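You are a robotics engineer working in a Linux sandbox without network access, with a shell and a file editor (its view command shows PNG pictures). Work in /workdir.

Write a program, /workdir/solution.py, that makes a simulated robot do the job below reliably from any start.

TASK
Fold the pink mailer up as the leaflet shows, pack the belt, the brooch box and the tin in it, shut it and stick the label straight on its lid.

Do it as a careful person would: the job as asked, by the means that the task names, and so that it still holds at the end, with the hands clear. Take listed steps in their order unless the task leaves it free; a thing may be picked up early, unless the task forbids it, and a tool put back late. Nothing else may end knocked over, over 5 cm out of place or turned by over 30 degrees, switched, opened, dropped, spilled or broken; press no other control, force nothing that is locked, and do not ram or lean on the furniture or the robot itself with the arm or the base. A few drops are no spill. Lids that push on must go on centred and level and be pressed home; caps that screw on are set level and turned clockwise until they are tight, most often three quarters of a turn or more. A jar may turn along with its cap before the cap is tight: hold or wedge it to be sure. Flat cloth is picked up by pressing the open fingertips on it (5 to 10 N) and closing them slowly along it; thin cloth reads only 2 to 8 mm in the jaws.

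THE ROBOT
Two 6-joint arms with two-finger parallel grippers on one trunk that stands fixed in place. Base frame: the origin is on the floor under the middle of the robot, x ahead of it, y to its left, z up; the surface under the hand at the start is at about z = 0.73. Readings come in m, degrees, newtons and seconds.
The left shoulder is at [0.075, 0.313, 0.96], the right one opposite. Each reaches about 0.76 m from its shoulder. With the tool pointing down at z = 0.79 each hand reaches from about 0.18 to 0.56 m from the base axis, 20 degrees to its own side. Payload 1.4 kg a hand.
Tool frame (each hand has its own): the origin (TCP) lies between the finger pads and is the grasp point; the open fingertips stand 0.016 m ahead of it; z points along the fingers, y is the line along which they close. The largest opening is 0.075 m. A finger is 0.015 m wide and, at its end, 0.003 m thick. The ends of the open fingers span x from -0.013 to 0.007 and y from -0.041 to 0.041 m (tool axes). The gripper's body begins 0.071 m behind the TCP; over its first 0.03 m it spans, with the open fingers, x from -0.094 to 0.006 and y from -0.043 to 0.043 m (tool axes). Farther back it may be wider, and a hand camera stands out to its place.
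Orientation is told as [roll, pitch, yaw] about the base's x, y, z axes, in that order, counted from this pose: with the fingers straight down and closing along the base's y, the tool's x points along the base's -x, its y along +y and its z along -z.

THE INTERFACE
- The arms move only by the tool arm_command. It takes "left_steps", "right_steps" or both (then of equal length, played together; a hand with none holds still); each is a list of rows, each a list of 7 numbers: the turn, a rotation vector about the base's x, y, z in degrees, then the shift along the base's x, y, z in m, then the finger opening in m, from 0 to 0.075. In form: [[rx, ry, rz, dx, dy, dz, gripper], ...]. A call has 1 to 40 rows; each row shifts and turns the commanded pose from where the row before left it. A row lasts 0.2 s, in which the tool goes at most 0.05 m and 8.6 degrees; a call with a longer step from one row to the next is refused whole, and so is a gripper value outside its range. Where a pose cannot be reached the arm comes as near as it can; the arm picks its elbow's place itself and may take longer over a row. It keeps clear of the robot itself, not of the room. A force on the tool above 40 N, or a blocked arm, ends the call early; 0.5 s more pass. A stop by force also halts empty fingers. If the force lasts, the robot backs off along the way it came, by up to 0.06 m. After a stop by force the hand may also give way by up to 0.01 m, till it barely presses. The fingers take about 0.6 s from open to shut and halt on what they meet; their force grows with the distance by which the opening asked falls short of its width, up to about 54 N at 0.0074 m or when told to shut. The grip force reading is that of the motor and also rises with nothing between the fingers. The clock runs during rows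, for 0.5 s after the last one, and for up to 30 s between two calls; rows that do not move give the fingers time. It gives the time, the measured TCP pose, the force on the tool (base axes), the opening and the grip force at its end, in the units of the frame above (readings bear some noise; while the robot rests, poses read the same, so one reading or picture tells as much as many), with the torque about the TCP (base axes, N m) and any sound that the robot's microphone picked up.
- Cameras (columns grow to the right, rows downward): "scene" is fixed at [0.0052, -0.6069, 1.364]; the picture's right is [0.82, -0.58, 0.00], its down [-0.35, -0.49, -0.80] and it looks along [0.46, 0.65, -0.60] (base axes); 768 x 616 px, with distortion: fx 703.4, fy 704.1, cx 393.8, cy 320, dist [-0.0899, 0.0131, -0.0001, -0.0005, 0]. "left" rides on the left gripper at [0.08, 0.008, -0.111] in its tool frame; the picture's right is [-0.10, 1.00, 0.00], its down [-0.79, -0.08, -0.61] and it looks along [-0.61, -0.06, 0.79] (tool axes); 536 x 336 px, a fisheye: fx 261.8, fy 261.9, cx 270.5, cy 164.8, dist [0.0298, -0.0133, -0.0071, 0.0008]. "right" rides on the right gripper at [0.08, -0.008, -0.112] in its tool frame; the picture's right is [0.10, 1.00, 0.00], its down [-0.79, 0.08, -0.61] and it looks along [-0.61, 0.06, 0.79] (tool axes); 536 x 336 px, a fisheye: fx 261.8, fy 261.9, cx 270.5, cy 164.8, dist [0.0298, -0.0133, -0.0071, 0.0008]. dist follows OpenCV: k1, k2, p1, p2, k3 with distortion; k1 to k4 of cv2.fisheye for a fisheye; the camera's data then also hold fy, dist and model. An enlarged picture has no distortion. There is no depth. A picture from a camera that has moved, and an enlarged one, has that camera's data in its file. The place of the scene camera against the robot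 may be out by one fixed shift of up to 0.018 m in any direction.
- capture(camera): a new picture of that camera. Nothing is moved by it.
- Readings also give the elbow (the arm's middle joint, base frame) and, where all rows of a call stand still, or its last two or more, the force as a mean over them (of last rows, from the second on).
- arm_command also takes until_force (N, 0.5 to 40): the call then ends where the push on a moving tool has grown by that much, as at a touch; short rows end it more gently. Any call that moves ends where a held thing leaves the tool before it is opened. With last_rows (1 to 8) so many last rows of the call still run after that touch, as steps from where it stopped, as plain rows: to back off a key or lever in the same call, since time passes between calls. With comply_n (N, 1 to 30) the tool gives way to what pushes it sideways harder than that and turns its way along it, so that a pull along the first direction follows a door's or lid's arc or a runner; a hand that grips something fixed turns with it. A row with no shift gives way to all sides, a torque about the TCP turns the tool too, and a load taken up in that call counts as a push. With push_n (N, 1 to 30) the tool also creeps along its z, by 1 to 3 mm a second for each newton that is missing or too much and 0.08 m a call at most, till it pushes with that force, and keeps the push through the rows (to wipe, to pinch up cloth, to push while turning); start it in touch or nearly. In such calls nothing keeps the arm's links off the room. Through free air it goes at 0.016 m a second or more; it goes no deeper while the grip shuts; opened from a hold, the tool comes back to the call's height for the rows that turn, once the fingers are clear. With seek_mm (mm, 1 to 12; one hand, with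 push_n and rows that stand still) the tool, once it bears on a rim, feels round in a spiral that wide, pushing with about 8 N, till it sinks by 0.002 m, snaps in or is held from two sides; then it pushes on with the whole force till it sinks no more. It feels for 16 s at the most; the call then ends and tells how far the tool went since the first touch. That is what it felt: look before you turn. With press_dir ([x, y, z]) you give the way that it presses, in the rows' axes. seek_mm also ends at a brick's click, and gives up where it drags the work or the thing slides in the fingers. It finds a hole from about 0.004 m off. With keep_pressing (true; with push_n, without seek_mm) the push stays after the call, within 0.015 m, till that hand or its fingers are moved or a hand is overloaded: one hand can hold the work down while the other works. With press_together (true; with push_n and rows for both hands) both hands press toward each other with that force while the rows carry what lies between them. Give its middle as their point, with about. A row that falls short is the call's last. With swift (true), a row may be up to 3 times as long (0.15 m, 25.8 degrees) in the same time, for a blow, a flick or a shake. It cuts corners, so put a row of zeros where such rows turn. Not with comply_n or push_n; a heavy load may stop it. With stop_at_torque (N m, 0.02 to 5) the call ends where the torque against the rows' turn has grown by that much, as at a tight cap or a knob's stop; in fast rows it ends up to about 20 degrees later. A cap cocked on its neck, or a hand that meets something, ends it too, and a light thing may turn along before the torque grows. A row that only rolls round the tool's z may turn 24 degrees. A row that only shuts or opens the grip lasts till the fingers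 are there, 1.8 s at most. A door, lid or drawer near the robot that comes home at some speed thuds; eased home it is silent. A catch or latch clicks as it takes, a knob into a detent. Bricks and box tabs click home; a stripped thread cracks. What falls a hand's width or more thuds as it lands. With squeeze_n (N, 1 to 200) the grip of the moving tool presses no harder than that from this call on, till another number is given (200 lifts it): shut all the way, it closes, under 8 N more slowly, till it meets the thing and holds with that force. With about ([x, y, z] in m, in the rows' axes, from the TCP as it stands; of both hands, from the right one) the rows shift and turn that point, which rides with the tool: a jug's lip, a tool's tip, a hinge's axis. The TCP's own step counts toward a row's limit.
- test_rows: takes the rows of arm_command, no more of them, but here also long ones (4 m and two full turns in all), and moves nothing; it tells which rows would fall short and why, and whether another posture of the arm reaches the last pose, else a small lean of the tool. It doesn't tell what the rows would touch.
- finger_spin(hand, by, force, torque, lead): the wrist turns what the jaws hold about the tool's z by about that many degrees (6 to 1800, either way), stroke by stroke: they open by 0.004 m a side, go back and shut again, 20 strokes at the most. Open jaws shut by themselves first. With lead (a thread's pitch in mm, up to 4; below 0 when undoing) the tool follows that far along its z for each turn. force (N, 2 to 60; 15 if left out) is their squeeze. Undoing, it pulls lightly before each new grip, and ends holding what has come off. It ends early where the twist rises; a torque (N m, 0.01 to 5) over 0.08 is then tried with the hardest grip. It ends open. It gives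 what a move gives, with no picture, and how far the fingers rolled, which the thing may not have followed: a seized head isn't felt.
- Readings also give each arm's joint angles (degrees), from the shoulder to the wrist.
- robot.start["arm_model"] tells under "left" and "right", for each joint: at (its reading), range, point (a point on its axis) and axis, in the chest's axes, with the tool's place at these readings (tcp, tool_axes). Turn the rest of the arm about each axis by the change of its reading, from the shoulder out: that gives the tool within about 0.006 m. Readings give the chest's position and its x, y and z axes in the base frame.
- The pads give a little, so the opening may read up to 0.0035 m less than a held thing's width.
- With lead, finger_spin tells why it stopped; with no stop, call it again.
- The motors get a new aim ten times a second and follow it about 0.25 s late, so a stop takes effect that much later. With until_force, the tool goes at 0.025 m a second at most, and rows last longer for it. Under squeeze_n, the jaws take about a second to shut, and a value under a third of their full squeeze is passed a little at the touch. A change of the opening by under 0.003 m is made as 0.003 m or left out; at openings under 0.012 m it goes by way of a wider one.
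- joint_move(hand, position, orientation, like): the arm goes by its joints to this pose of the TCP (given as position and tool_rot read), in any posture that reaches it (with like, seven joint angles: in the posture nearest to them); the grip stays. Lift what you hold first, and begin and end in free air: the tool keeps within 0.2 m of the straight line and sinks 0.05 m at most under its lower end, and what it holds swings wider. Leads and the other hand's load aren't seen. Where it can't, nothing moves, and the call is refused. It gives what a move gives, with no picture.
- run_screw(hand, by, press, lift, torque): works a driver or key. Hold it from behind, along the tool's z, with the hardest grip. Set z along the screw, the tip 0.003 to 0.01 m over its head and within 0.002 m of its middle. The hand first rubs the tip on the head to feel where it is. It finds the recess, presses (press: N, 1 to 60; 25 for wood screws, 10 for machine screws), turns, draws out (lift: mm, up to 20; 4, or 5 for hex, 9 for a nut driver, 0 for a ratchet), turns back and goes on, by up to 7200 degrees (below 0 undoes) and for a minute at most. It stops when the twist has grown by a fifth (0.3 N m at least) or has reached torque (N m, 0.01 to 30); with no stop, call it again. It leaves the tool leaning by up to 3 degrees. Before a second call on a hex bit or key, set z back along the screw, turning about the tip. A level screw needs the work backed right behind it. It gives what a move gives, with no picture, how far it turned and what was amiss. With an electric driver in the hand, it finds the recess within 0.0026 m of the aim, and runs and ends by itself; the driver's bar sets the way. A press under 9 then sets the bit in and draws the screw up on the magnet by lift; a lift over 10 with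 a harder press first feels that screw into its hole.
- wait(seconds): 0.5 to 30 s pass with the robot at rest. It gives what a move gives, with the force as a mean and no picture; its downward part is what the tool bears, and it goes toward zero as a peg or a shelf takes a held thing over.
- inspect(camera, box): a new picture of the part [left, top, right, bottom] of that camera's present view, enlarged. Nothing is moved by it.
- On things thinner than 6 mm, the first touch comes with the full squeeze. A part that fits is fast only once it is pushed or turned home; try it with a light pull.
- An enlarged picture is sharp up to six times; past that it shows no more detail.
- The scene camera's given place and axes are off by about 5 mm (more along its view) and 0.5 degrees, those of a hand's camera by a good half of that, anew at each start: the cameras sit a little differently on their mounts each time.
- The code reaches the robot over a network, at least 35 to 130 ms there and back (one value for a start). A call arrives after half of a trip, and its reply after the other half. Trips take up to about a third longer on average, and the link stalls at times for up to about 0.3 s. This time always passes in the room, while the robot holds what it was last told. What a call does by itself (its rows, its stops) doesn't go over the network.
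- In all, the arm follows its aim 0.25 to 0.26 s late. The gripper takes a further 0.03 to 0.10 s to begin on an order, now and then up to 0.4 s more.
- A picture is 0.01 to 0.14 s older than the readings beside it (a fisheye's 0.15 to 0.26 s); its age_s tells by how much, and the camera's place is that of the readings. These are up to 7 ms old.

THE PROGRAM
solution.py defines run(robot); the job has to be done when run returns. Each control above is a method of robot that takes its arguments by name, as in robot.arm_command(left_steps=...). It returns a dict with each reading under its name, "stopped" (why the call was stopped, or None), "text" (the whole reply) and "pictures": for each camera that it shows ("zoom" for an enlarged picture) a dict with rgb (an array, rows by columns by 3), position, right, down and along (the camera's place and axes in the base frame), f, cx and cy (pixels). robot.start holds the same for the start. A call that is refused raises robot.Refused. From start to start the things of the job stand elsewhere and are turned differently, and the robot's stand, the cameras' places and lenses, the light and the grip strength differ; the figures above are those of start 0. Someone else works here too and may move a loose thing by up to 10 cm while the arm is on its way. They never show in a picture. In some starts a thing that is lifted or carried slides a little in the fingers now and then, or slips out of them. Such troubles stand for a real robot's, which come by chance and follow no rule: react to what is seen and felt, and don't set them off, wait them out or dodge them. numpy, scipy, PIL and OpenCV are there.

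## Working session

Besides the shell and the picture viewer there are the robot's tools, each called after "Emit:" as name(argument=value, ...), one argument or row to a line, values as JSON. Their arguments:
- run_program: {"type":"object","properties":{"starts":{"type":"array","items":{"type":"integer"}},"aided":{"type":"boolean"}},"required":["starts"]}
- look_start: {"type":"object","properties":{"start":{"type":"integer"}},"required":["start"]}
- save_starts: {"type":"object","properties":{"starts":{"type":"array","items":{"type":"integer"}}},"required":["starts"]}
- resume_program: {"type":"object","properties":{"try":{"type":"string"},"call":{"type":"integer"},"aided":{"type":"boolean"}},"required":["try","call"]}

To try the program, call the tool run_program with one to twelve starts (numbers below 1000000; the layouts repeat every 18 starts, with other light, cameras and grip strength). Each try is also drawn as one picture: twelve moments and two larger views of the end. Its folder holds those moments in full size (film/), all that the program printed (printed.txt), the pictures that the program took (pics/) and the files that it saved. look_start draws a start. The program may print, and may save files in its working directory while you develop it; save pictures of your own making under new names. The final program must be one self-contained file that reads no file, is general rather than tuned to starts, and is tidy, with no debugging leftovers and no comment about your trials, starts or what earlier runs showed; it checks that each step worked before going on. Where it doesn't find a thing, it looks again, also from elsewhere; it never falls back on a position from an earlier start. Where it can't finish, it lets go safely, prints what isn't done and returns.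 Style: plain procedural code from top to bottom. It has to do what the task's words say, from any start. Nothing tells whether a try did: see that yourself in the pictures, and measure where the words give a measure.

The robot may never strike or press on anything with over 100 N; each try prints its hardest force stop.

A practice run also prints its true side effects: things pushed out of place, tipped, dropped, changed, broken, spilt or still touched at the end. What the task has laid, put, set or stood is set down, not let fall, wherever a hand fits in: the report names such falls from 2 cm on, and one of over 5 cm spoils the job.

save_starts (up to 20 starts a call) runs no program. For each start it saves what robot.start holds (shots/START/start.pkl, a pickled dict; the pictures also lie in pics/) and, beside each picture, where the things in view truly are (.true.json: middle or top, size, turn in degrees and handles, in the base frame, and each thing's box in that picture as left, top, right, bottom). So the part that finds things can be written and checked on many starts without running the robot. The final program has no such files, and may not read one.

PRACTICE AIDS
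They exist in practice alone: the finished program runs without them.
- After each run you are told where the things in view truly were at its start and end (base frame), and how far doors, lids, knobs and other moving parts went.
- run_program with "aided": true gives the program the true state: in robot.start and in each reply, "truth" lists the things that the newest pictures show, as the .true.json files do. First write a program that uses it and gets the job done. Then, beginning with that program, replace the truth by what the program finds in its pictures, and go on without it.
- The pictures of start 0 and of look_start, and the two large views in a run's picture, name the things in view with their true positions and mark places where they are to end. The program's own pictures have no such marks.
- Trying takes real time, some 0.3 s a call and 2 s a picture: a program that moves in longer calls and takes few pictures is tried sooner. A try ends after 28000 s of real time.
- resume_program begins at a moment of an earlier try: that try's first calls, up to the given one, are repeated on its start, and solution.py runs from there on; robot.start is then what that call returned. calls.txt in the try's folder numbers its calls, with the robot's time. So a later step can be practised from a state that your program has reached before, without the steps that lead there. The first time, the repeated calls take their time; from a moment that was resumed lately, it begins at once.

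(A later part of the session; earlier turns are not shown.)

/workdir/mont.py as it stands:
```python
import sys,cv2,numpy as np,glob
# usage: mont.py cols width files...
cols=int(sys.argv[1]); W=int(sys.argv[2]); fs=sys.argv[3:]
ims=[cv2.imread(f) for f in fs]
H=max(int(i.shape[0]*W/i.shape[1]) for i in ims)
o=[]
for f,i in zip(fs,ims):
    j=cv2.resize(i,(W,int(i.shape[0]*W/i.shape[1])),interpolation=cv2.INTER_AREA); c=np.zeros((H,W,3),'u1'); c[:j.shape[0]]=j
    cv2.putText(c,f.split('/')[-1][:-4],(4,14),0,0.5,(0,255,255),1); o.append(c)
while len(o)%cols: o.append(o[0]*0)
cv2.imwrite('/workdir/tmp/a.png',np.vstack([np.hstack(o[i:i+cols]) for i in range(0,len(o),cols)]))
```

```bash
cd /workdir; cat src/30_model.py; cat dev/devlib.py devwrap.py
```

```text
# ---------------------------------------------------------------- the mailer as hinged panels

CARD = 3.0
TABLE = 730.0
MAILER = dict(place=vec(380, -60, TABLE), yaw=-90.0, folds={})


def circle(x, y, radius, first, last, count):
    return [(x + radius * cos(a), y + radius * sin(a)) for a in np.linspace(first, last, count)]


def mirror(points, sx=1, sy=1):
    """Mirrored points, still anticlockwise."""
    return [(sx * x, sy * y) for x, y in points][::sx * sy]


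def edge_samples(lines):
    """Points (x, y, dx, dy) about 4 mm apart along the lines."""
    samples = []
    for line in lines:
        for a, b in zip(np.array(line[:-1], float), np.array(line[1:], float)):
            count = max(1, round(np.linalg.norm(b - a) / 4))
            samples += [[*(a + (b - a) * (i + 0.5) / count), *unit(b - a)] for i in range(count)]
    return np.array(samples).reshape(-1, 4)


def blank_panels():
    """Each panel's parent, crease, outline and cut edges on the flat blank."""
    panels = {}

    def add(name, parent, crease, outline, cuts):
        panels[name] = dict(parent=parent, crease=vec(*crease, 0), outline=np.array(outline, float),
                            out=np.sign(vec(*crease, 0)), cuts=edge_samples(cuts), hull=ConvexHull(outline).equations)

    slot = [(79.3, 16.8), (79.3, 39.5), (84.3, 39.5), (84.3, 16.8), (79.3, 16.8)]
    rim = [(-85, -114.7), *circle(0, -114.7, 11, 180, 0, 7), (85, -114.7)]
    tuck = [(72.5, 218.5), *circle(52, 253, 20.5, 0, 90, 5)]
    tuck += mirror(tuck, -1)
    ear = [(85, 57), (130.5, 57), (134.3, 61.5), (134.3, 96.8), (109.5, 111.2), (85, 112.4)]
    wing = [(77.5, 117.5), (85, 118.7), (96.7, 124.4), (109.5, 135.4), (120.3, 148.7), (128.6, 162), (128.6, 194),
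            (77.5, 212.4)]
    outer = [(88, -55.3), (149.5, -55.3), (149.5, 55.3), (88, 55.3)]
    inner = [(156.5, -51), (214.5, -48.2), (214.5, 48.2), (156.5, 51)]
    add("base", None, (0, 0), [(-88, -54), (88, -54), (88, 54), (-88, 54)],
        [mirror(slot, sx, sy) for sx in (1, -1) for sy in (1, -1)])
    add("front wall", "base", (0, -54), [(-85, -54), *rim, (85, -54)], [rim])
    add("back wall", "base", (0, 54), [(85, 54), (85, 115), (-85, 115), (-85, 54)], [])
    add("lid", "back wall", (0, 115), [(77.5, 115), (77.5, 218.5), (-77.5, 218.5), (-77.5, 115)], [])
    add("tuck", "lid", (0, 218.5), tuck, [tuck])
    for side, s in SIDE.items():
        add(side + " front ear", "front wall", (85 * s, 0), mirror(ear, s, -1), [mirror(ear, s, -1)])
        add(side + " back ear", "back wall", (85 * s, 0), mirror(ear, s), [mirror(ear, s)])
        add(side + " lid wing", "lid", (77.5 * s, 0), mirror(wing, s), [mirror(wing, s)])
        add(side + " outer wall", "base", (88 * s, 0), mirror(outer, s),
            [mirror([(95, -55.3), outer[1]], s, sy) for sy in (1, -1)])
        add(side + " wall top", side + " outer wall", (149.5 * s, 0),
            mirror([(149.5, -51), inner[0], inner[3], (149.5, 51)], s), [])
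        add(side + " inner wall", side + " wall top", (156.5 * s, 0), mirror(inner, s),
            [mirror(inner[:2] + [(214.5, -39)], s, sy) for sy in (1, -1)] + [mirror([(214.5, -16), (214.5, 16)], s)])
    return panels


PANELS = blank_panels()


def panel_frames(mailer):
    """For each panel (R, t): a point of the flat blank's middle plane lies at R @ point + t."""
    frames = {"base": (turn(mailer["yaw"] * UP), mailer["place"] + CARD / 2 * UP)}
    for name, panel in PANELS.items():
        if panel["parent"]:
            R0, t0 = frames[panel["parent"]]
            R = turn(cross(panel["out"], UP) * mailer["folds"].get(name, 0))
            frames[name] = (R0 @ R, t0 + R0 @ (panel["crease"] - R @ panel["crease"]))
    return frames


def within(outline, points):
    a, b = outline, np.roll(outline, -1, 0)
    x, y = points[:, :1], points[:, 1:2]
    crossing = x < (b[:, 0] - a[:, 0]) * (y - a[:, 1]) / (b[:, 1] - a[:, 1] + 1e-9) + a[:, 0]
    return (((a[:, 1] > y) != (b[:, 1] > y)) & crossing).sum(1) % 2 == 1


def first_hit(frames, eye, points):
    """Where the rays from the eye first meet card: 1 at the points themselves, infinite if nowhere."""
    nearest = np.full(len(points), np.inf)
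    for name, (R, t) in frames.items():
        e, q = (eye - t) @ R, (points - t) @ R
        along = (np.sign(e[2]) * CARD / 2 - e[2]) / (q[:, 2] - e[2] + 1e-9)
        met = (along > 0) & within(PANELS[name]["outline"], e + along[:, None] * (q - e))
        nearest = np.where(met, np.minimum(along, nearest), nearest)
    return nearest


def on_mailer(*point):
    return MAILER["place"] + along_mailer(*point)


def along_mailer(*direction):
    return turn(MAILER["yaw"] * UP) @ vec(*direction)


def in_mailer(point):
    return (point - MAILER["place"]) @ turn(MAILER["yaw"] * UP)


def folded(changes=()):
    """The panels' frames as they are, or as they would be with some folds changed."""
    return panel_frames({**MAILER, "folds": {**MAILER["folds"], **dict(changes)}})


# ---------------------------------------------------------------- room for the hands

def gripper_balls():
    """Rows (x, y, z, radius, finger) that roughly fill the shut gripper, from its fingertips."""
    balls = []
    for z, half in ((-3, 1.6), (-10, 2.3), (-19, 3.4), (-30, 5), (-42, 7.5), (-55, 10.5), (-70, 13.5)):
        far = np.interp(-z, (0, 51, 71), (-6, -55, -94))
        for x in np.linspace(6 - half, far + half, 2 + int((6 - far) / 18)):
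            balls += [(x, s * half, z, half, s) for s in (1, -1)]
    balls += [(x, y, -102, 17, 0) for x in (-9, -33, -56, -79) for y in (-27, 0, 27)]
    balls += [(-ROLL_OFFSET, 0, z, 36, 0) for z in (-130, -155, -182)]
    balls += [(x, 0, -140, 12, 0) for x in (5, 30, 55)] + [(84, 0, -135, 24, 0)]
    return np.array(balls)


GRIPPER = gripper_balls()
RADII = np.r_[GRIPPER[:, 3], 38, [46] * 5]
# The room that each ball should keep from the card, which the fingertips are meant to touch.
CARD_ROOM = np.r_[np.minimum(-0.22 * GRIPPER[:, 2] - 3, 18), [18] * 6]
# Boxes are (middle, yaw, half size).
BODY = [(vec(0, 0, 829), 0.0, vec(155, 480, 21)), (vec(60, 300, 900), 0.0, vec(55, 55, 70)),
        (vec(60, -300, 900), 0.0, vec(55, 55, 70))]
ROOM = {}


def arm_balls(hand, way):
    """Middles of the balls round the gripper, the wrist and the forearm."""
    local = GRIPPER[:, :3] + np.outer(GRIPPER[:, 4], (0, way["gap"] / 2, 0))
    _, _, joint_axes, joints = forward(hand, inverse(hand, way["p"], way["R"])[0])
    motor = joints[..., 4:5, :] - 64 * SIDE[hand] * joint_axes[..., 4:5, :]
    links = vec([0, 0.5, 0.5], [0, 1, 0], [0.2, 0.8, 0], [0.4, 0.6, 0], [0.6, 0.4, 0]) @ joints[..., 2:5, :]
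    return np.concatenate([way["p"][..., None, :] + local @ way["R"].swapaxes(-1, -2), motor, links], -2)


def box_gaps(balls, boxes):
    return np.min([np.linalg.norm(np.maximum(np.abs((balls - middle) @ turn(yaw * UP)) - half, 0), axis=-1)
                   for middle, yaw, half in boxes], 0) - RADII


def hand_gaps(balls, others):
    squares = dot(balls, balls) + dot(others, others)[:, 0] - 2 * balls @ others.T
    return (np.sqrt(np.abs(squares)) - RADII).min(-1) - RADII


def card_gaps(balls, frames):
    least = balls[..., 2] - MAILER["place"][2]
    for name, (R, t) in frames.items():
        hull, local = PANELS[name]["hull"], (balls - t) @ R
        aside = np.maximum((local[..., :2] @ hull[:, :2].T + hull[:, 2]).max(-1), 0)
        least = np.minimum(least, np.hypot(aside, local[..., 2]) - CARD / 2)
    return least - RADII


def other(hand):
    return HANDS[1 - HANDS.index(hand)]


def room_gaps(hand, way, beside):
    """For each ball, how far it keeps from the robot, the things about and the other hand's poses beside it."""
    order = as_commanded(hand, way)
    balls, told = arm_balls(hand, way), arm_balls(hand, order)
    gaps = [box_gaps(balls, BODY + list(ROOM.values())), box_gaps(told, BODY)]
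    for theirs in beside:
        gaps += [hand_gaps(balls, arm_balls(other(hand), theirs)) - 6,
                 hand_gaps(told, arm_balls(other(hand), as_commanded(other(hand), theirs)))]
    return np.min(gaps, 0)


def crowding(hand, way, shapes, beside=None):
    """How short of room a pose is, or each of an array of them; infinite if it cannot be taken."""
    order = as_commanded(hand, way)
    joints = np.minimum(inverse(hand, way["p"], way["R"])[1], inverse(hand, order["p"], order["R"])[1])
    short = 20 - room_gaps(hand, way, [ARM[other(hand)]["aim"]] if beside is None else beside)
    balls = arm_balls(hand, way)
    for frames in shapes:
        short = np.maximum(short, CARD_ROOM - card_gaps(balls, frames))
    short = np.maximum(np.concatenate([short, 24 - 2 * joints[..., None]], -1), 0)
    return np.where(short.max(-1) < 18, short.max(-1) ** 2 + 0.2 * (short ** 2).sum(-1), np.inf)


def roomiest(hand, paths, shapes=None, beside=None):
    """Of several paths, the first with enough room, or else the one with the most."""
    best, least = None, np.inf
    for path in paths:
        cost = max(crowding(hand, way, [folded()] if shapes is None else shapes, beside) for way in path)
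        if cost < least:
            best, least = path, cost
        if least < 40:
            break
    note("room", hand, least)  #dev
    if best is None:
        raise Failed(f"there is no room for the {hand} hand to work")
    return best


def home(hand, gap=0.0):
    return pose(vec(250, -380 * SIDE[hand], 940), TOOL_DOWN, gap)


def clearance(hand, way, bulk=0.0):
    """How far an arm keeps from everything, with a thing of some bulk at its fingertips."""
    gaps = np.minimum(card_gaps(arm_balls(hand, way), folded()), room_gaps(hand, way, [ARM[other(hand)]["aim"]]))
    return (gaps - bulk * (CARD_ROOM < 0)).min(-1)


def travel(hand, goal, rest=1, bulk=0.0):
    """Go through free air to a pose, by a detour if the straight way in the joints is not clear."""
    start = ARM[hand]["aim"]
    (first, _), (last, margin), (away, _) = (inverse(hand, w["p"], w["R"]) for w in (start, goal, home(hand)))
    if margin < 0:
        raise Failed(f"a place is out of the {hand} arm's reach")
    ends = [(w["p"], min(clearance(hand, w, bulk), 25) - 3) for w in (start, goal)]
    chance = np.random.default_rng(0)
    for attempt in range(400):
        pull = min(0.3 + attempt / 16, 1)
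        leads = [inverse(hand, w["p"] + pull * (chance.uniform(0, 70) * UP - chance.uniform(0, 90) * w["R"][:, 2]), w["R"])[0]
                 for w in (start, goal)]
        vias = [q + pull * chance.uniform(0, 1) * (away - q) * (1, 1, 1, 1, 1, chance.uniform(0, 1))
                + pull * chance.normal(0, 8, 6) for q in leads]
        vias = [leads[0], *vias, leads[1]] if attempt % 2 == 0 else leads
        corners = [first] + [np.clip(q, JOINT_LOW + 3, JOINT_HIGH - 3) for q in vias if attempt] + [last]
        joints = np.vstack([np.linspace(a, b, int(np.abs((b - a) / vec(4, 4, 4, 7, 7, 8)).max()) + 2)[1:]
                            for a, b in zip(corners[:-1], corners[1:])])
        p, R = forward(hand, joints)[:2]
        needed = np.minimum(22, np.minimum(*(c + 0.15 * np.linalg.norm(p - end, axis=1) for end, c in ends)))
        if (clearance(hand, pose(p, R, goal["gap"]), bulk) > needed).all():
            if not move({hand: [dict(goal, p=a, R=b) for a, b in zip(p, R)]}, speed=45, spin=8.3, rest=rest):
                raise Failed(f"the {hand} arm met something on its way")
            return
    raise Failed(f"there is no free way for the {hand} arm")


# ---------------------------------------------------------------- how to hold the hand along a stroke

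def all_stances():
    """Tool axes in the mailer's frame, about 15 degrees apart, from straight down to nearly level."""
    stances = []
    for tilt, step in ((0, 360), (12, 45), (23, 30), (34, 15), (45, 15), (56, 15), (66, 15)):
        for heading in range(0, 360, step):
            lean = turn(tilt * cross(vec(cos(heading), sin(heading), 0), UP))
            stances += [lean @ turn(spin * UP) @ TOOL_DOWN for spin in range(0, 360, 15)]
    return np.array(stances)


STANCES = all_stances()
CAMERA_SIDE, JAW_LINE, POINTING = STANCES.transpose(2, 0, 1)


def knot(point, push=(0, 0, 0), folds=(), force=(0, 0, 0), gap=0.0, finger=0, only=True, panel=None):
    """A place, in the mailer's frame, where a fingertip touches a panel while it pushes one way."""
    return dict(point=vec(*point), push=vec(*push), shapes=[folded(f) for f in (folds if isinstance(folds, list) else [folds])],
                force=vec(*force), gap=gap, finger=finger, only=np.broadcast_to(only, len(STANCES)), panel=panel)


def overlap(hand, k, way):
    """How far the fingers would reach through the panel that their tip is to push."""
    (R, t), hull = k["shapes"][0][k["panel"]], PANELS[k["panel"]]["hull"]
    local = (arm_balls(hand, way) - t) @ R
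    aside = (local[..., :2] @ hull[:, :2].T + hull[:, 2]).max(-1)
    depth = np.sign(along_mailer(*k["push"]) @ R[:, 2]) * local[..., 2] + CARD / 2
    return np.maximum(np.minimum(depth, 3 - aside) + RADII, 0)[..., np.flatnonzero(GRIPPER[:, 4])].max(-1)


def knot_pose(k, stance):
    """The fingertip stands back from the card by what it measures that way."""
    back = np.abs(k["push"] @ STANCES[stance]) @ (4.5, 1.5 if k["finger"] else 3.0, 0)
    return pose(MAILER["place"] + (k["point"] - back[..., None] * k["push"]) @ turn(MAILER["yaw"] * UP).T,
                turn(MAILER["yaw"] * UP) @ STANCES[stance], k["gap"], along_mailer(*k["force"]), k["finger"])


def knot_costs(hand, k, beside=None):
    """The stances that can be taken at a knot, how short of room they are, and their joint angles."""
    stances = np.flatnonzero(k["only"])
    way = knot_pose(k, stances)
    q, margin = inverse(hand, way["p"], way["R"])
    stances, q = stances[margin > 3], q[margin > 3]
    way = knot_pose(k, stances)
    cost = crowding(hand, way, k["shapes"], beside) + (4 * overlap(hand, k, way) ** 2 if k["panel"] else 0)
    best = np.argsort(cost)[:min(500, np.isfinite(cost).sum())]
    return stances[best], cost[best], q[best]


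def plan(hand, knots, beside=None):
    """Waypoints through the knots, with the hand turned so that it has room and turns little."""
    layers = []
    for k in knots:
        stances, cost, q = knot_costs(hand, k, beside)
        before = None
        if layers and len(stances):
            last, total, last_q, _ = layers[-1]
            cosines = (STANCES[stances].reshape(-1, 9) @ STANCES[last].reshape(-1, 9).T - 1) / 2
            swing = np.degrees(np.arccos(np.clip(cosines, -1, 1)))
            steps = total + np.where((swing < 25) & (np.abs(q[:, None] - last_q).max(2) < 45), 0.1 * swing ** 2, np.inf)
            before, cost = steps.argmin(1), cost + steps.min(1)
        if not np.isfinite(cost).any():
            note("no plan at", len(layers), k["point"], len(stances))  #dev
            raise Failed(f"there is no room for the {hand} hand to work")
        layers.append((stances, cost, q, before))
    ways, choice = [], layers[-1][1].argmin()
    note("plan", hand, layers[-1][1].min())  #dev
    for k, (stances, _, _, before) in zip(knots[::-1], layers[::-1]):
        ways.insert(0, knot_pose(k, stances[choice]))
        choice = None if before is None else before[choice]
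    return ways

import json, time, pickle
np.set_printoptions(suppress=True,linewidth=200,precision=1)
LOG=open('log.txt','w')
def note(*a):
    print(globals()['WRAP'].n if 'WRAP' in globals() else '',*[round(float(x),1) if isinstance(x,(float,np.floating)) else x for x in a],file=LOG); LOG.flush()
TRUTH={}
def truth(r=None):
    r=r or STATE['reply']; return {t['name'].replace('pink mailer ',''):t for t in r.get('truth',[])}
def tstr():
    T=truth(); s=''
    if 'pink mailer' in T:
        m=T['pink mailer']; s+=f"M{np.round(1000*vec(*m['centre'])).astype(int)} {m['yaw']:.0f} t{m['tilt']} "
    for k,t in T.items():
        if 'now' in t: TRUTH[k]=t['now']
    return s+' '.join(f"{''.join(w[0] for w in k.split())}={t['now']:.0f}" for k,t in sorted(T.items()) if 'now' in t and abs(t['now'])>0.5)
def show(h,tag='',finger=0):
    r=STATE['reply']; p,R=true_pose(h); w=ARM[h]['aim']
    note(tag,h[0],'aim',in_mailer(w['p']+finger*w['gap']/2*w['R'][:,1]),'is',in_mailer(p+finger*read_gap(h)/2*R[:,1]),tstr())
def snap(*cams):
    for c in cams:
        r=STATE['robot'].capture(camera=c)
        if 'truth' in r: STATE['reply']={**STATE['reply'],'truth':r['truth']}
def closeup(half=260):
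    c=dict(STATE['robot'].start['pictures']['scene']); c.update(eye=1000*c['position'],axes=np.array([c['right'],c['down'],c['along']]).T)
    P=on_mailer(0,20,50); u,v=project(c,P); a=half*c['f']/np.linalg.norm(P-c['eye'])
    r=STATE['robot'].inspect(camera='scene',box=[int(max(0,u-a*1.25)),int(max(0,v-a)),int(min(767,u+a*1.25)),int(min(615,v+a))])
    if 'truth' in r: STATE['reply']={**STATE['reply'],'truth':r['truth']}
def use_truth():
    MAILER['folds'].update({k.replace(' flap',''):t['now'] for k,t in truth().items() if 'now' in t})
def tipzoom(h,finger,half=36):
    r=STATE['robot']; g=read_gap(h)
    c=r.start['pictures'][h]; p0=1000*vec(*r.start[h+'_position']); R0=Rotation.from_euler("xyz", r.start[h + "_tool_rot"], degrees=True).as_matrix() @ TOOL_DOWN
    p0=p0+TIP*R0[:,2]; u,v=project(c,p0+R0@vec(0,finger*g/2,0),1000*c['position'],np.array([c['right'],c['down'],c['along']]).T)
    a=r.inspect(camera=h,box=[int(u-half*1.3),int(v-half),int(u+half*1.3),int(v+half)])
    if 'truth' in a: STATE['reply']={**STATE['reply'],'truth':a['truth']}
def pause(s):
    STATE['reply']=STATE['robot'].wait(seconds=s)

T0={}
def tpose():
    T=truth(); m=T['pink mailer']; c=1000*vec(*m['centre']); return c,m['yaw']
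def sync(cam='scene'):
    """dev: follow the true mailer"""
    if cam=='scene': closeup()
    else: snap(cam)
    c,y=tpose(); T=truth()
    if 'label feeder' in T: ROOM['feeder']=(1000*vec(*T['label feeder']['centre']),T['label feeder']['yaw'],vec(62,62,40))
    if not T0:
        m=truth(STATE['robot'].start)['pink mailer']; T0.update(d=MAILER['place']-1000*vec(*m['centre']),y=MAILER['yaw']-m['yaw'])
    p=c+T0['d']; MAILER.update(place=vec(p[0],p[1],MAILER['place'][2]),yaw=y+T0['y']); use_truth(); note('sync',tstr())
def expect(c): assert c

def run(robot):
    import traceback
    out=open('replies.pkl','wb')
    class W:
        Refused=getattr(robot,'Refused',Exception); n=0
        start=dict(robot.start)
        def __getattr__(s,k):
            def f(**kw):
                W.n+=1
                r=getattr(robot,k)(**kw)
                pickle.dump((W.n,k,kw,r),out); out.flush()
                return r
            return f
    globals()['WRAP']=W; w=W(); first=0
    if RESUME:
        S=pickle.load(open(f'{RESUME[0]}/state_{RESUME[1]}.pkl','rb')); W.n=RESUME[1]; W.start=S['start']
        for k,v in S['g'].items(): globals()[k].clear(); globals()[k].update(v)
        ROOM.pop('robot',0); STATE['robot']=w; first=S['i']
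    else: start_arms(w)
    pickle.dump((W.n,'start',{},W.start),out)
    for i,step in enumerate(STEPS+[None]):
        if i<first: continue
        g={k:dict(globals()[k]) for k in('ARM','MAILER','ROOM','STATE','T0','TRUTH','THINGS') if k in globals()}; g['STATE'].pop('robot')
        pickle.dump(dict(i=i,g=g,start=W.start),open(f'state_{W.n}.pkl','wb'))
        note('=====',i,getattr(step,'__name__',''))
        if step is None or i>=STOP: break
        try: step()
        except Exception as e:
            note('EXC',''.join(traceback.format_exc().splitlines(True)[-8:])); print('FAILED',repr(e)); return
```

```bash
cd /workdir; P=runs/056_start13/pics; python3 mont.py 4 400 $P/730_zoom.png $P/738_zoom.png $P/742_zoom.png $P/745_zoom.png $P/754_zoom.png $P/758_zoom.png $P/791_zoom.png $P/795_zoom.png $P/819_zoom.png $P/822_zoom.png $P/828_zoom.png $P/831_zoom.png; cat exp.py
```

```text
def pry_path(point,normal,side,top,chord,away=4.0,down=16.0,lean=4.0):
    point,normal=on_mailer(*point,0),along_mailer(*unit(normal),0)
    R=axes(-cos(2.3)*UP-sin(2.3)*normal,side*cross(normal,UP))
    A=-int(np.sign(normal@R[:,1])); heel=point+(away-75)*normal+CARD*UP; hinge=cross(normal,UP)
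    def at(lift=0,gap=75,F=0,H=0,share=1,angle=0,**k):
        return dict(pose(heel+lift*UP,turn(angle*hinge)@R,gap,-F*UP-H*normal,A),finger=A*share,**k)
    g=75-away
    return [at(25),at(5),at(F=down,share=0.3),at(gap=g,F=down,H=lean,share=0.3,shut=chord-6),*(at(gap=g-a/12,F=down+2+a/4,H=lean,angle=a,shut=chord-6) for a in np.arange(0,top+1,4.0))]
def pry(hand,point,normal,chord,top=28,squeeze=12,**how):
    path=roomiest(hand,[pry_path(point,normal,s,top,chord,**how) for s in (1,-1)]); A=path[0]['finger']
    travel(hand,path[0],rest=0); move({hand:path[1]},speed=8); settle(hand)
    land(hand,path[2]); show(hand,'land',-A)
    move({hand:path[3]},speed=2,rest=4,squeeze_n=squeeze)
    move({hand:path[4:]},spin=3); snap(hand); show(hand,f'up {read_gap(hand):.1f}',-A)
    ok=read_gap(hand)>chord-2
    w=shifted(path[-1],shut=75); u=shifted(w,force=np.zeros(3))
    move({hand:[w,w,u,shifted(u,8*UP),dict(path[0],p=path[0]['p']+top*0.7*UP)]},speed=8,push=6,squeeze_n=200)
    return ok
def blade(p,psi,s):
    return tool((-s*cos(p)*cos(psi),cos(p)*sin(psi),-sin(p)),(0,-1,0))
def back_path(s,p,psi,p1,psi1,r1):
    def at(th,X,F=0.7):
        r=np.interp(th,(0,30,120,138),(186,188,178,r1)); R=blade(np.interp(th,(50,130),(p,p1)),np.interp(th,(50,130),(psi,psi1)),s)
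        return pose(on_mailer(s*X,54+r*cos(th),max(6,r*sin(th))),R,0,F*along_mailer(0,-sin(th),cos(th)))
    w=at(0,95,F=0)
    return [shifted(w,30*UP),w,at(0,56,F=0),at(10,54),at(20,50)]+[at(th,45) for th in (*range(30,131,10),138)]+[at(142,45,2),at(146,45,3)]
def raise_back(hand):
    s=SIDE[hand]; o=other(hand)
    path=roomiest(hand,[back_path(s,p,psi,p1,psi1,r1) for r1 in (85,105,125) for p in (24,28,32) for psi in (15,25,35) for p1,psi1 in ((55,0),(50,15),(65,15))],shapes=[],beside=[])
    travel(hand,path[0],rest=0)
    hold(o,[(0,-10),(-s*30,-10)],path[:12:3]+path[11:12],[{'back wall':a,'lid':6} for a in (70,86)],force=16)
    move({hand:path[1]},speed=6); settle(hand)
    move({hand:path[2]},speed=4); show(hand,'under')
    move({hand:path[3:12]},speed=10); closeup(); show(hand,'first')
    move({hand:[slack(w) for w in path[11:4:-1]]},speed=12); closeup(); show(hand,'eased')
    let_go(o); MAILER['folds']['back wall']=45
    hold(o,[(-s*170,0),(-s*150,0),(-s*160,-15),(-s*185,-10)],path[6::3]+path[-1:],[{'back wall':a} for a in (70,90,110,125,140,150)],force=16,gaps=(60,45))
    for a,b in((6,12),(12,16),(16,19)):
        move({hand:path[a:b]},speed=10); closeup(); show(hand,'sweep')
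    pause(5); closeup(); show(hand,'dwelt')
    back=[slack(w) for w in path[:8:-1]]
    move({hand:back+[shifted(back[-1],along_mailer(s*70,0,20))]},speed=12)
    let_go(o); MAILER['folds'].update({'back wall':81,'lid':0})
    travel(o,home(o))
def front_path(x,tilt,swing,side,top=152):
    R=slanted(tilt,90+swing,90*side); B=int(np.sign(R[:,1]@along_mailer(0,-1,0)))
    down=unit(along_mailer(0,sin(tilt),-cos(tilt)))
    def at(th,away=0,radial=0,along=0):
        out,ahead=along_mailer(0,-cos(th),sin(th)),along_mailer(0,sin(th),cos(th))
        edge=on_mailer(x,-54,1.5)+60.7*out-1.5*ahead
        depth=np.interp(th,(9,45),(9.5,16))
        p=edge+depth*(down if th<90-tilt else -out)+away*along_mailer(0,-1,0)
        return pose(p,slanted(tilt+np.interp(th,(90,140),(0,14)),90+swing,90*side),np.interp(th,(60,100),(75,30)),-radial*out+along*ahead,B)
    w=at(9,12)
    return [shifted(w,25*UP),w,at(9,1),at(9,0,5)]+[at(th,0,np.interp(th,(20,45),(4,0)),2.5) for th in (*range(15,top-4,6),top)]
def raise_front(hand):
    s=SIDE[hand]; o=other(hand)
    path=roomiest(hand,[front_path(25*s,t,sw*s,side) for t in (25,20,16) for sw in (0,15) for side in (1,-1)],beside=[])
    travel(hand,path[0],rest=0)
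    hold(o,[(10*s,30),(-10*s,30)],path[::4]+path[-1:],[{'front wall':a} for a in (90,120,142)],force=20,gaps=(0,))
    move({hand:path[1]},speed=5); settle(hand); f=path[0]['finger']
    move({hand:path[2:4]},speed=3,push=2); snap(hand); show(hand,'touch',f)
    for a,b in ((4,7),(7,12),(12,20),(20,99)):
        move({hand:path[a:b]},speed=6); snap(hand); show(hand,'sweep',f)
    pause(5); closeup(); show(hand,'dwelt',f)
    back=[slack(w) for w in path[:12:-1]]
    move({hand:back+[shifted(back[-1],45*UP)]},speed=10)
    let_go(o); MAILER['folds']['front wall']=87
    travel(o,home(o))
def pinch_front(hand):
    s=SIDE[hand]
    def path(x,tilt):
        w=pose(on_mailer(s*x,-54,36),slanted(tilt,90+90*s),45)
        return [shifted(w,45*UP),w]
    p=roomiest(hand,[path(x,t) for t in (38,30,22) for x in (38,30)])
    travel(hand,p[0],rest=0); move({hand:p[1]},speed=10); settle(hand)
    move({hand:shifted(p[1],gap=3.0,shut=0)},rest=3,squeeze_n=200); closeup(); show(hand,f'pinched {read_gap(hand):.1f}')
    MAILER['folds']['front wall']=90; bear(hand,10)
def bear(hand,F):
    move({hand:shifted(ARM[hand]['aim'],force=-F*UP)},push=3,rest=0)
def unpinch(hand):
    bear(hand,0); w=ARM[hand]['aim']; w=pose(w['p'],w['R'],30)
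    move({hand:[w,w,shifted(w,(78-in_mailer(w['p'])[2])*UP)]},speed=12,rest=0)
def pinch_ear(hand):
    s=SIDE[hand]; a0=MAILER['folds']['back wall']
    def at(a,gap,F=0,**k):
        p=vec(s*84,54,1.5)+28*vec(0,cos(a),sin(a))+21*vec(0,-sin(a),cos(a))
        return dict(pose(on_mailer(*p),slanted(a-46,90),gap,-F*UP),**k)
    w=at(a0,34)
    travel(hand,shifted(w,45*UP-20*w['R'][:,2]),rest=0); move({hand:w},speed=10); settle(hand)
    move({hand:at(a0,3,shut=0)},rest=3,squeeze_n=200); closeup(); show(hand,f'pinched {read_gap(hand):.1f}')
    move({hand:[at(a,3,shut=0) for a in np.linspace(a0,91,4)]+[at(91,3,10,shut=0)]},spin=3,push=3); closeup(); show(hand,f'upright {read_gap(hand):.1f}')
    MAILER['folds']['back wall']=91
def fold_ear(hand,end,top=160):
    s=SIDE[hand]; name=f'{hand} {end} ear'; e=1 if end=='back' else -1
    R,t=folded()[end+' wall']; M=turn(MAILER['yaw']*UP)
    hinge=in_mailer(R@vec(85*s,e*64,0)+t); X=vec(s,0,0); N=R[:,2]@M
    def at(a,r=40,away=0,F=1.2,rise=0):
        out,push=cos(a)*X+sin(a)*N,-sin(a)*X+cos(a)*N
        p=hinge+r*out-(1.5+away)*push
        return knot(p+rise*UP,push,{name:a},F*push,only=POINTING@push>-0.5,panel=name)
    knots=[at(0,62,12,0,25),at(0,56,12,0),at(0,42,10,0)]+[at(a) for a in np.linspace(0,top,12)]
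    path=plan(hand,knots)
    travel(hand,path[0],rest=0); move({hand:path[1:3]},speed=8,rest=0)
    move({hand:path[3:9]},speed=8); closeup(); show(hand,'ear')
    move({hand:path[9:]},speed=8); pause(3); closeup(); show(hand,'ear')
    back=[slack(w) for w in path[:6:-1]]
    move({hand:back+[shifted(back[-1],along_mailer(s*25,0,25))]},speed=12,rest=0)
    MAILER['folds'][name]=92
def rocked(way,s,angle):
    T=turn(angle*along_mailer(0,-s,0)); c=on_mailer(-s*88,0,0)
    return {**way,'p':c+T@(way['p']-c),'R':T@way['R']}
def roll_side(hand):
    s=SIDE[hand]; o=other(hand); X=vec(s,0,0)
    def d(a): return cos(a)*X+sin(a)*UP
    def shape(a,u=0): return {hand+' outer wall':a,hand+' wall top':u/2,hand+' inner wall':u/2}
    def stroke(f0,i0):
        def way(p,push,a,F,gap=0):
            R=turn(np.interp(a,(20,135,195,240),(i0,23,20,3))*along_mailer(0,s,0))@slanted(np.interp(a,(90,220),(f0,48)),90)
            p=p-push*(1.5+np.abs(along_mailer(*push)@R)@(4.5,1.5,0))
            return pose(on_mailer(*p),R,gap,F*along_mailer(*push),s)
        def lift(a,r,F=0.8): return way(88*X+1.5*UP+r*d(a),d(a+90),a,F)
        def roll(u):
            p=88*X+63*UP+7*d(90+u/2)+38*d(90+u)+vec(0,np.interp(u,(0,120),(0,28)),0)
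            return way(p,d(180+u),90+u,1.5,min((94+np.interp(u,(90,140),(12,0))-s*p[0])*np.interp(u,(15,60),(0,1)),75))
        return [shifted(lift(14,158,0),15*UP),lift(14,148,0),lift(14,116,0)]+[lift(a,np.interp(a,(20,90),(116,107))) for a in (22,32,43,54,66,78,90)]+[roll(u) for u in range(15,136,15)]
    path=roomiest(hand,[stroke(f,i) for f in (35,25,45,15) for i in (30,20,40)],[folded(shape(45))]*0+[{k:v for k,v in folded().items() if not (k.startswith(hand) and 'wall' in k)}]); grip=ARM[o]['aim']
    travel(hand,path[0],rest=0)
    move({o:[slack(grip),rocked(slack(grip),s,13)]},spin=2.5); closeup(); show(o,'rocked')
    move({hand:path[1:3]},speed=8,rest=0)
    move({o:[slack(grip),grip],hand:path[3]},spin=2); closeup(); show(hand,'under',s)
    move({hand:path[4:16]},speed=7,rest=0); show(hand,f'roll {read_gap(hand):.1f}',s)
    move({hand:path[16:]+[astride(s,22,0,79,28)]},speed=5,squeeze_n=6); closeup(); show(hand,f'roll {read_gap(hand):.1f} {heard()}',s)
def astride(s,z,F=0,X=84.5,gap=10,**k): return dict(pose(on_mailer(s*X,32,z),slanted(48,90),gap,-F*UP),**k)
def click_side(hand):
    s=SIDE[hand]
    def tell(tag):
        h=heard(); r=STATE['reply']; closeup(); show(hand,f'{tag} {read_gap(hand):.1f} {r.get(hand+"_grasp_force")} {h} {r.get(hand+"_wrist_force")}',s); return 'click' in h
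    move({hand:astride(s,16,0,79,28)},speed=4); tell('low')
    move({hand:astride(s,18,0,84.5,10,shut=0)},speed=3,rest=4,squeeze_n=200); ok=tell('hard')
    for F,sq in((0,9),(12,9),(18,9),(24,9),(24,6),(24,3)):
        if ok: break
        move({hand:astride(s,11 if F else 18,F,84.5,10,shut=0)},speed=3,push=3,rest=3,squeeze_n=sq); ok=tell(f'press {F} {sq}')
    expect(ok)
    move({hand:astride(s,16,10,shut=0)},speed=2,squeeze_n=200)
    MAILER['folds'].update({hand+' outer wall':90,hand+' wall top':90,hand+' inner wall':90,'back wall':88,'front wall':89})
def heard():
    return STATE['reply'].get('heard') or ''
def slide(hand,place,yaw):
    w=ARM[hand]['aim']; T=turn((yaw-MAILER['yaw'])*UP)
    goal={**w,'p':place+T@(w['p']-MAILER['place']),'R':T@w['R']}
    move({hand:[slack(w),slack(w,2),slack(goal,2),slack(goal),goal]},speed=10,spin=3); MAILER.update(place=place,yaw=yaw)
def nudge_back(hand,top=97):
    s=SIDE[hand]; a0=MAILER['folds']['back wall']
    def at(a,X=100,away=0,F=0.5,sh=None):
        out,push=vec(0,cos(a),sin(a)),vec(0,-sin(a),cos(a))
        return knot(vec(s*X,54,1.5)+125*out-(1.5+away)*push,push,{'back wall':sh or a},F*push,only=POINTING@push>-0.5)
    path=plan(hand,[at(a0,150,15,0),at(a0,125,15,0),at(a0,100,15,0)]+[at(a) for a in np.linspace(a0,top,5)])
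    travel(hand,path[0],rest=0); move({hand:path[1:3]},speed=10,rest=0)
    move({hand:path[3:]},speed=8); closeup(); show(hand,'nudged')
    move({hand:[slack(w) for w in path[::-1]]},speed=12); closeup(); show(hand,'left')
    MAILER['folds']['back wall']=82
L,Rr='left','right'
def s_cal(): calibrate(); sync()
def s_pryfront():
    ROOM['feeder']=(vec(453,-326,767),-121,vec(62,62,40))
    for i in range(3):
        ok=pry(Rr,(35,-114.7),(0,-1),61,24); sync()
        if ok: break
def s_front():
    raise_front(Rr); travel(Rr,home(Rr)); sync()
def s_pryback():
    for i in range(3):
        ok=pry(L,(-99,111.6),(0,1),58,28 if i else 20); sync()
        if ok and i: break
def s_back():
    raise_back(L); travel(L,home(L)); sync()
def s_rears():
    ROOM['tray']=(vec(389,281,741),-86,vec(55,130,11))
    MAILER['folds'].update({'back wall':80,'lid':0,'left back ear':0})
    pinch_front(L); sync(); slide(L,vec(350,-15,MAILER['place'][2]),-90); sync(); fold_ear(Rr,'front'); fold_ear(Rr,'back'); sync()
    if MAILER['folds']['back wall']<74: nudge_back(Rr)
    unpinch(L); travel(L,home(L)); pinch_front(Rr); sync()
def s_lears():
    fold_ear(L,'front'); fold_ear(L,'back'); sync(); nudge_back(L); expect(min(v for k,v in TRUTH.items() if 'ear' in k)>80)
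def s_lroll():
    unpinch(Rr); pinch_ear(Rr); roll_side(L)
def s_lclick():
    click_side(L); unpinch(Rr); sync()
def s_rroll():
    roll_side(Rr)
def s_rclick():
    click_side(Rr); unpinch(L); travel(L,home(L)); unpinch(Rr); travel(Rr,home(Rr)); sync(); closeup(130)
STEPS=[s_cal,s_pryfront,s_front,s_pryback,s_back,s_rears,s_lears,s_lroll,s_lclick,s_rroll,s_rclick]
```

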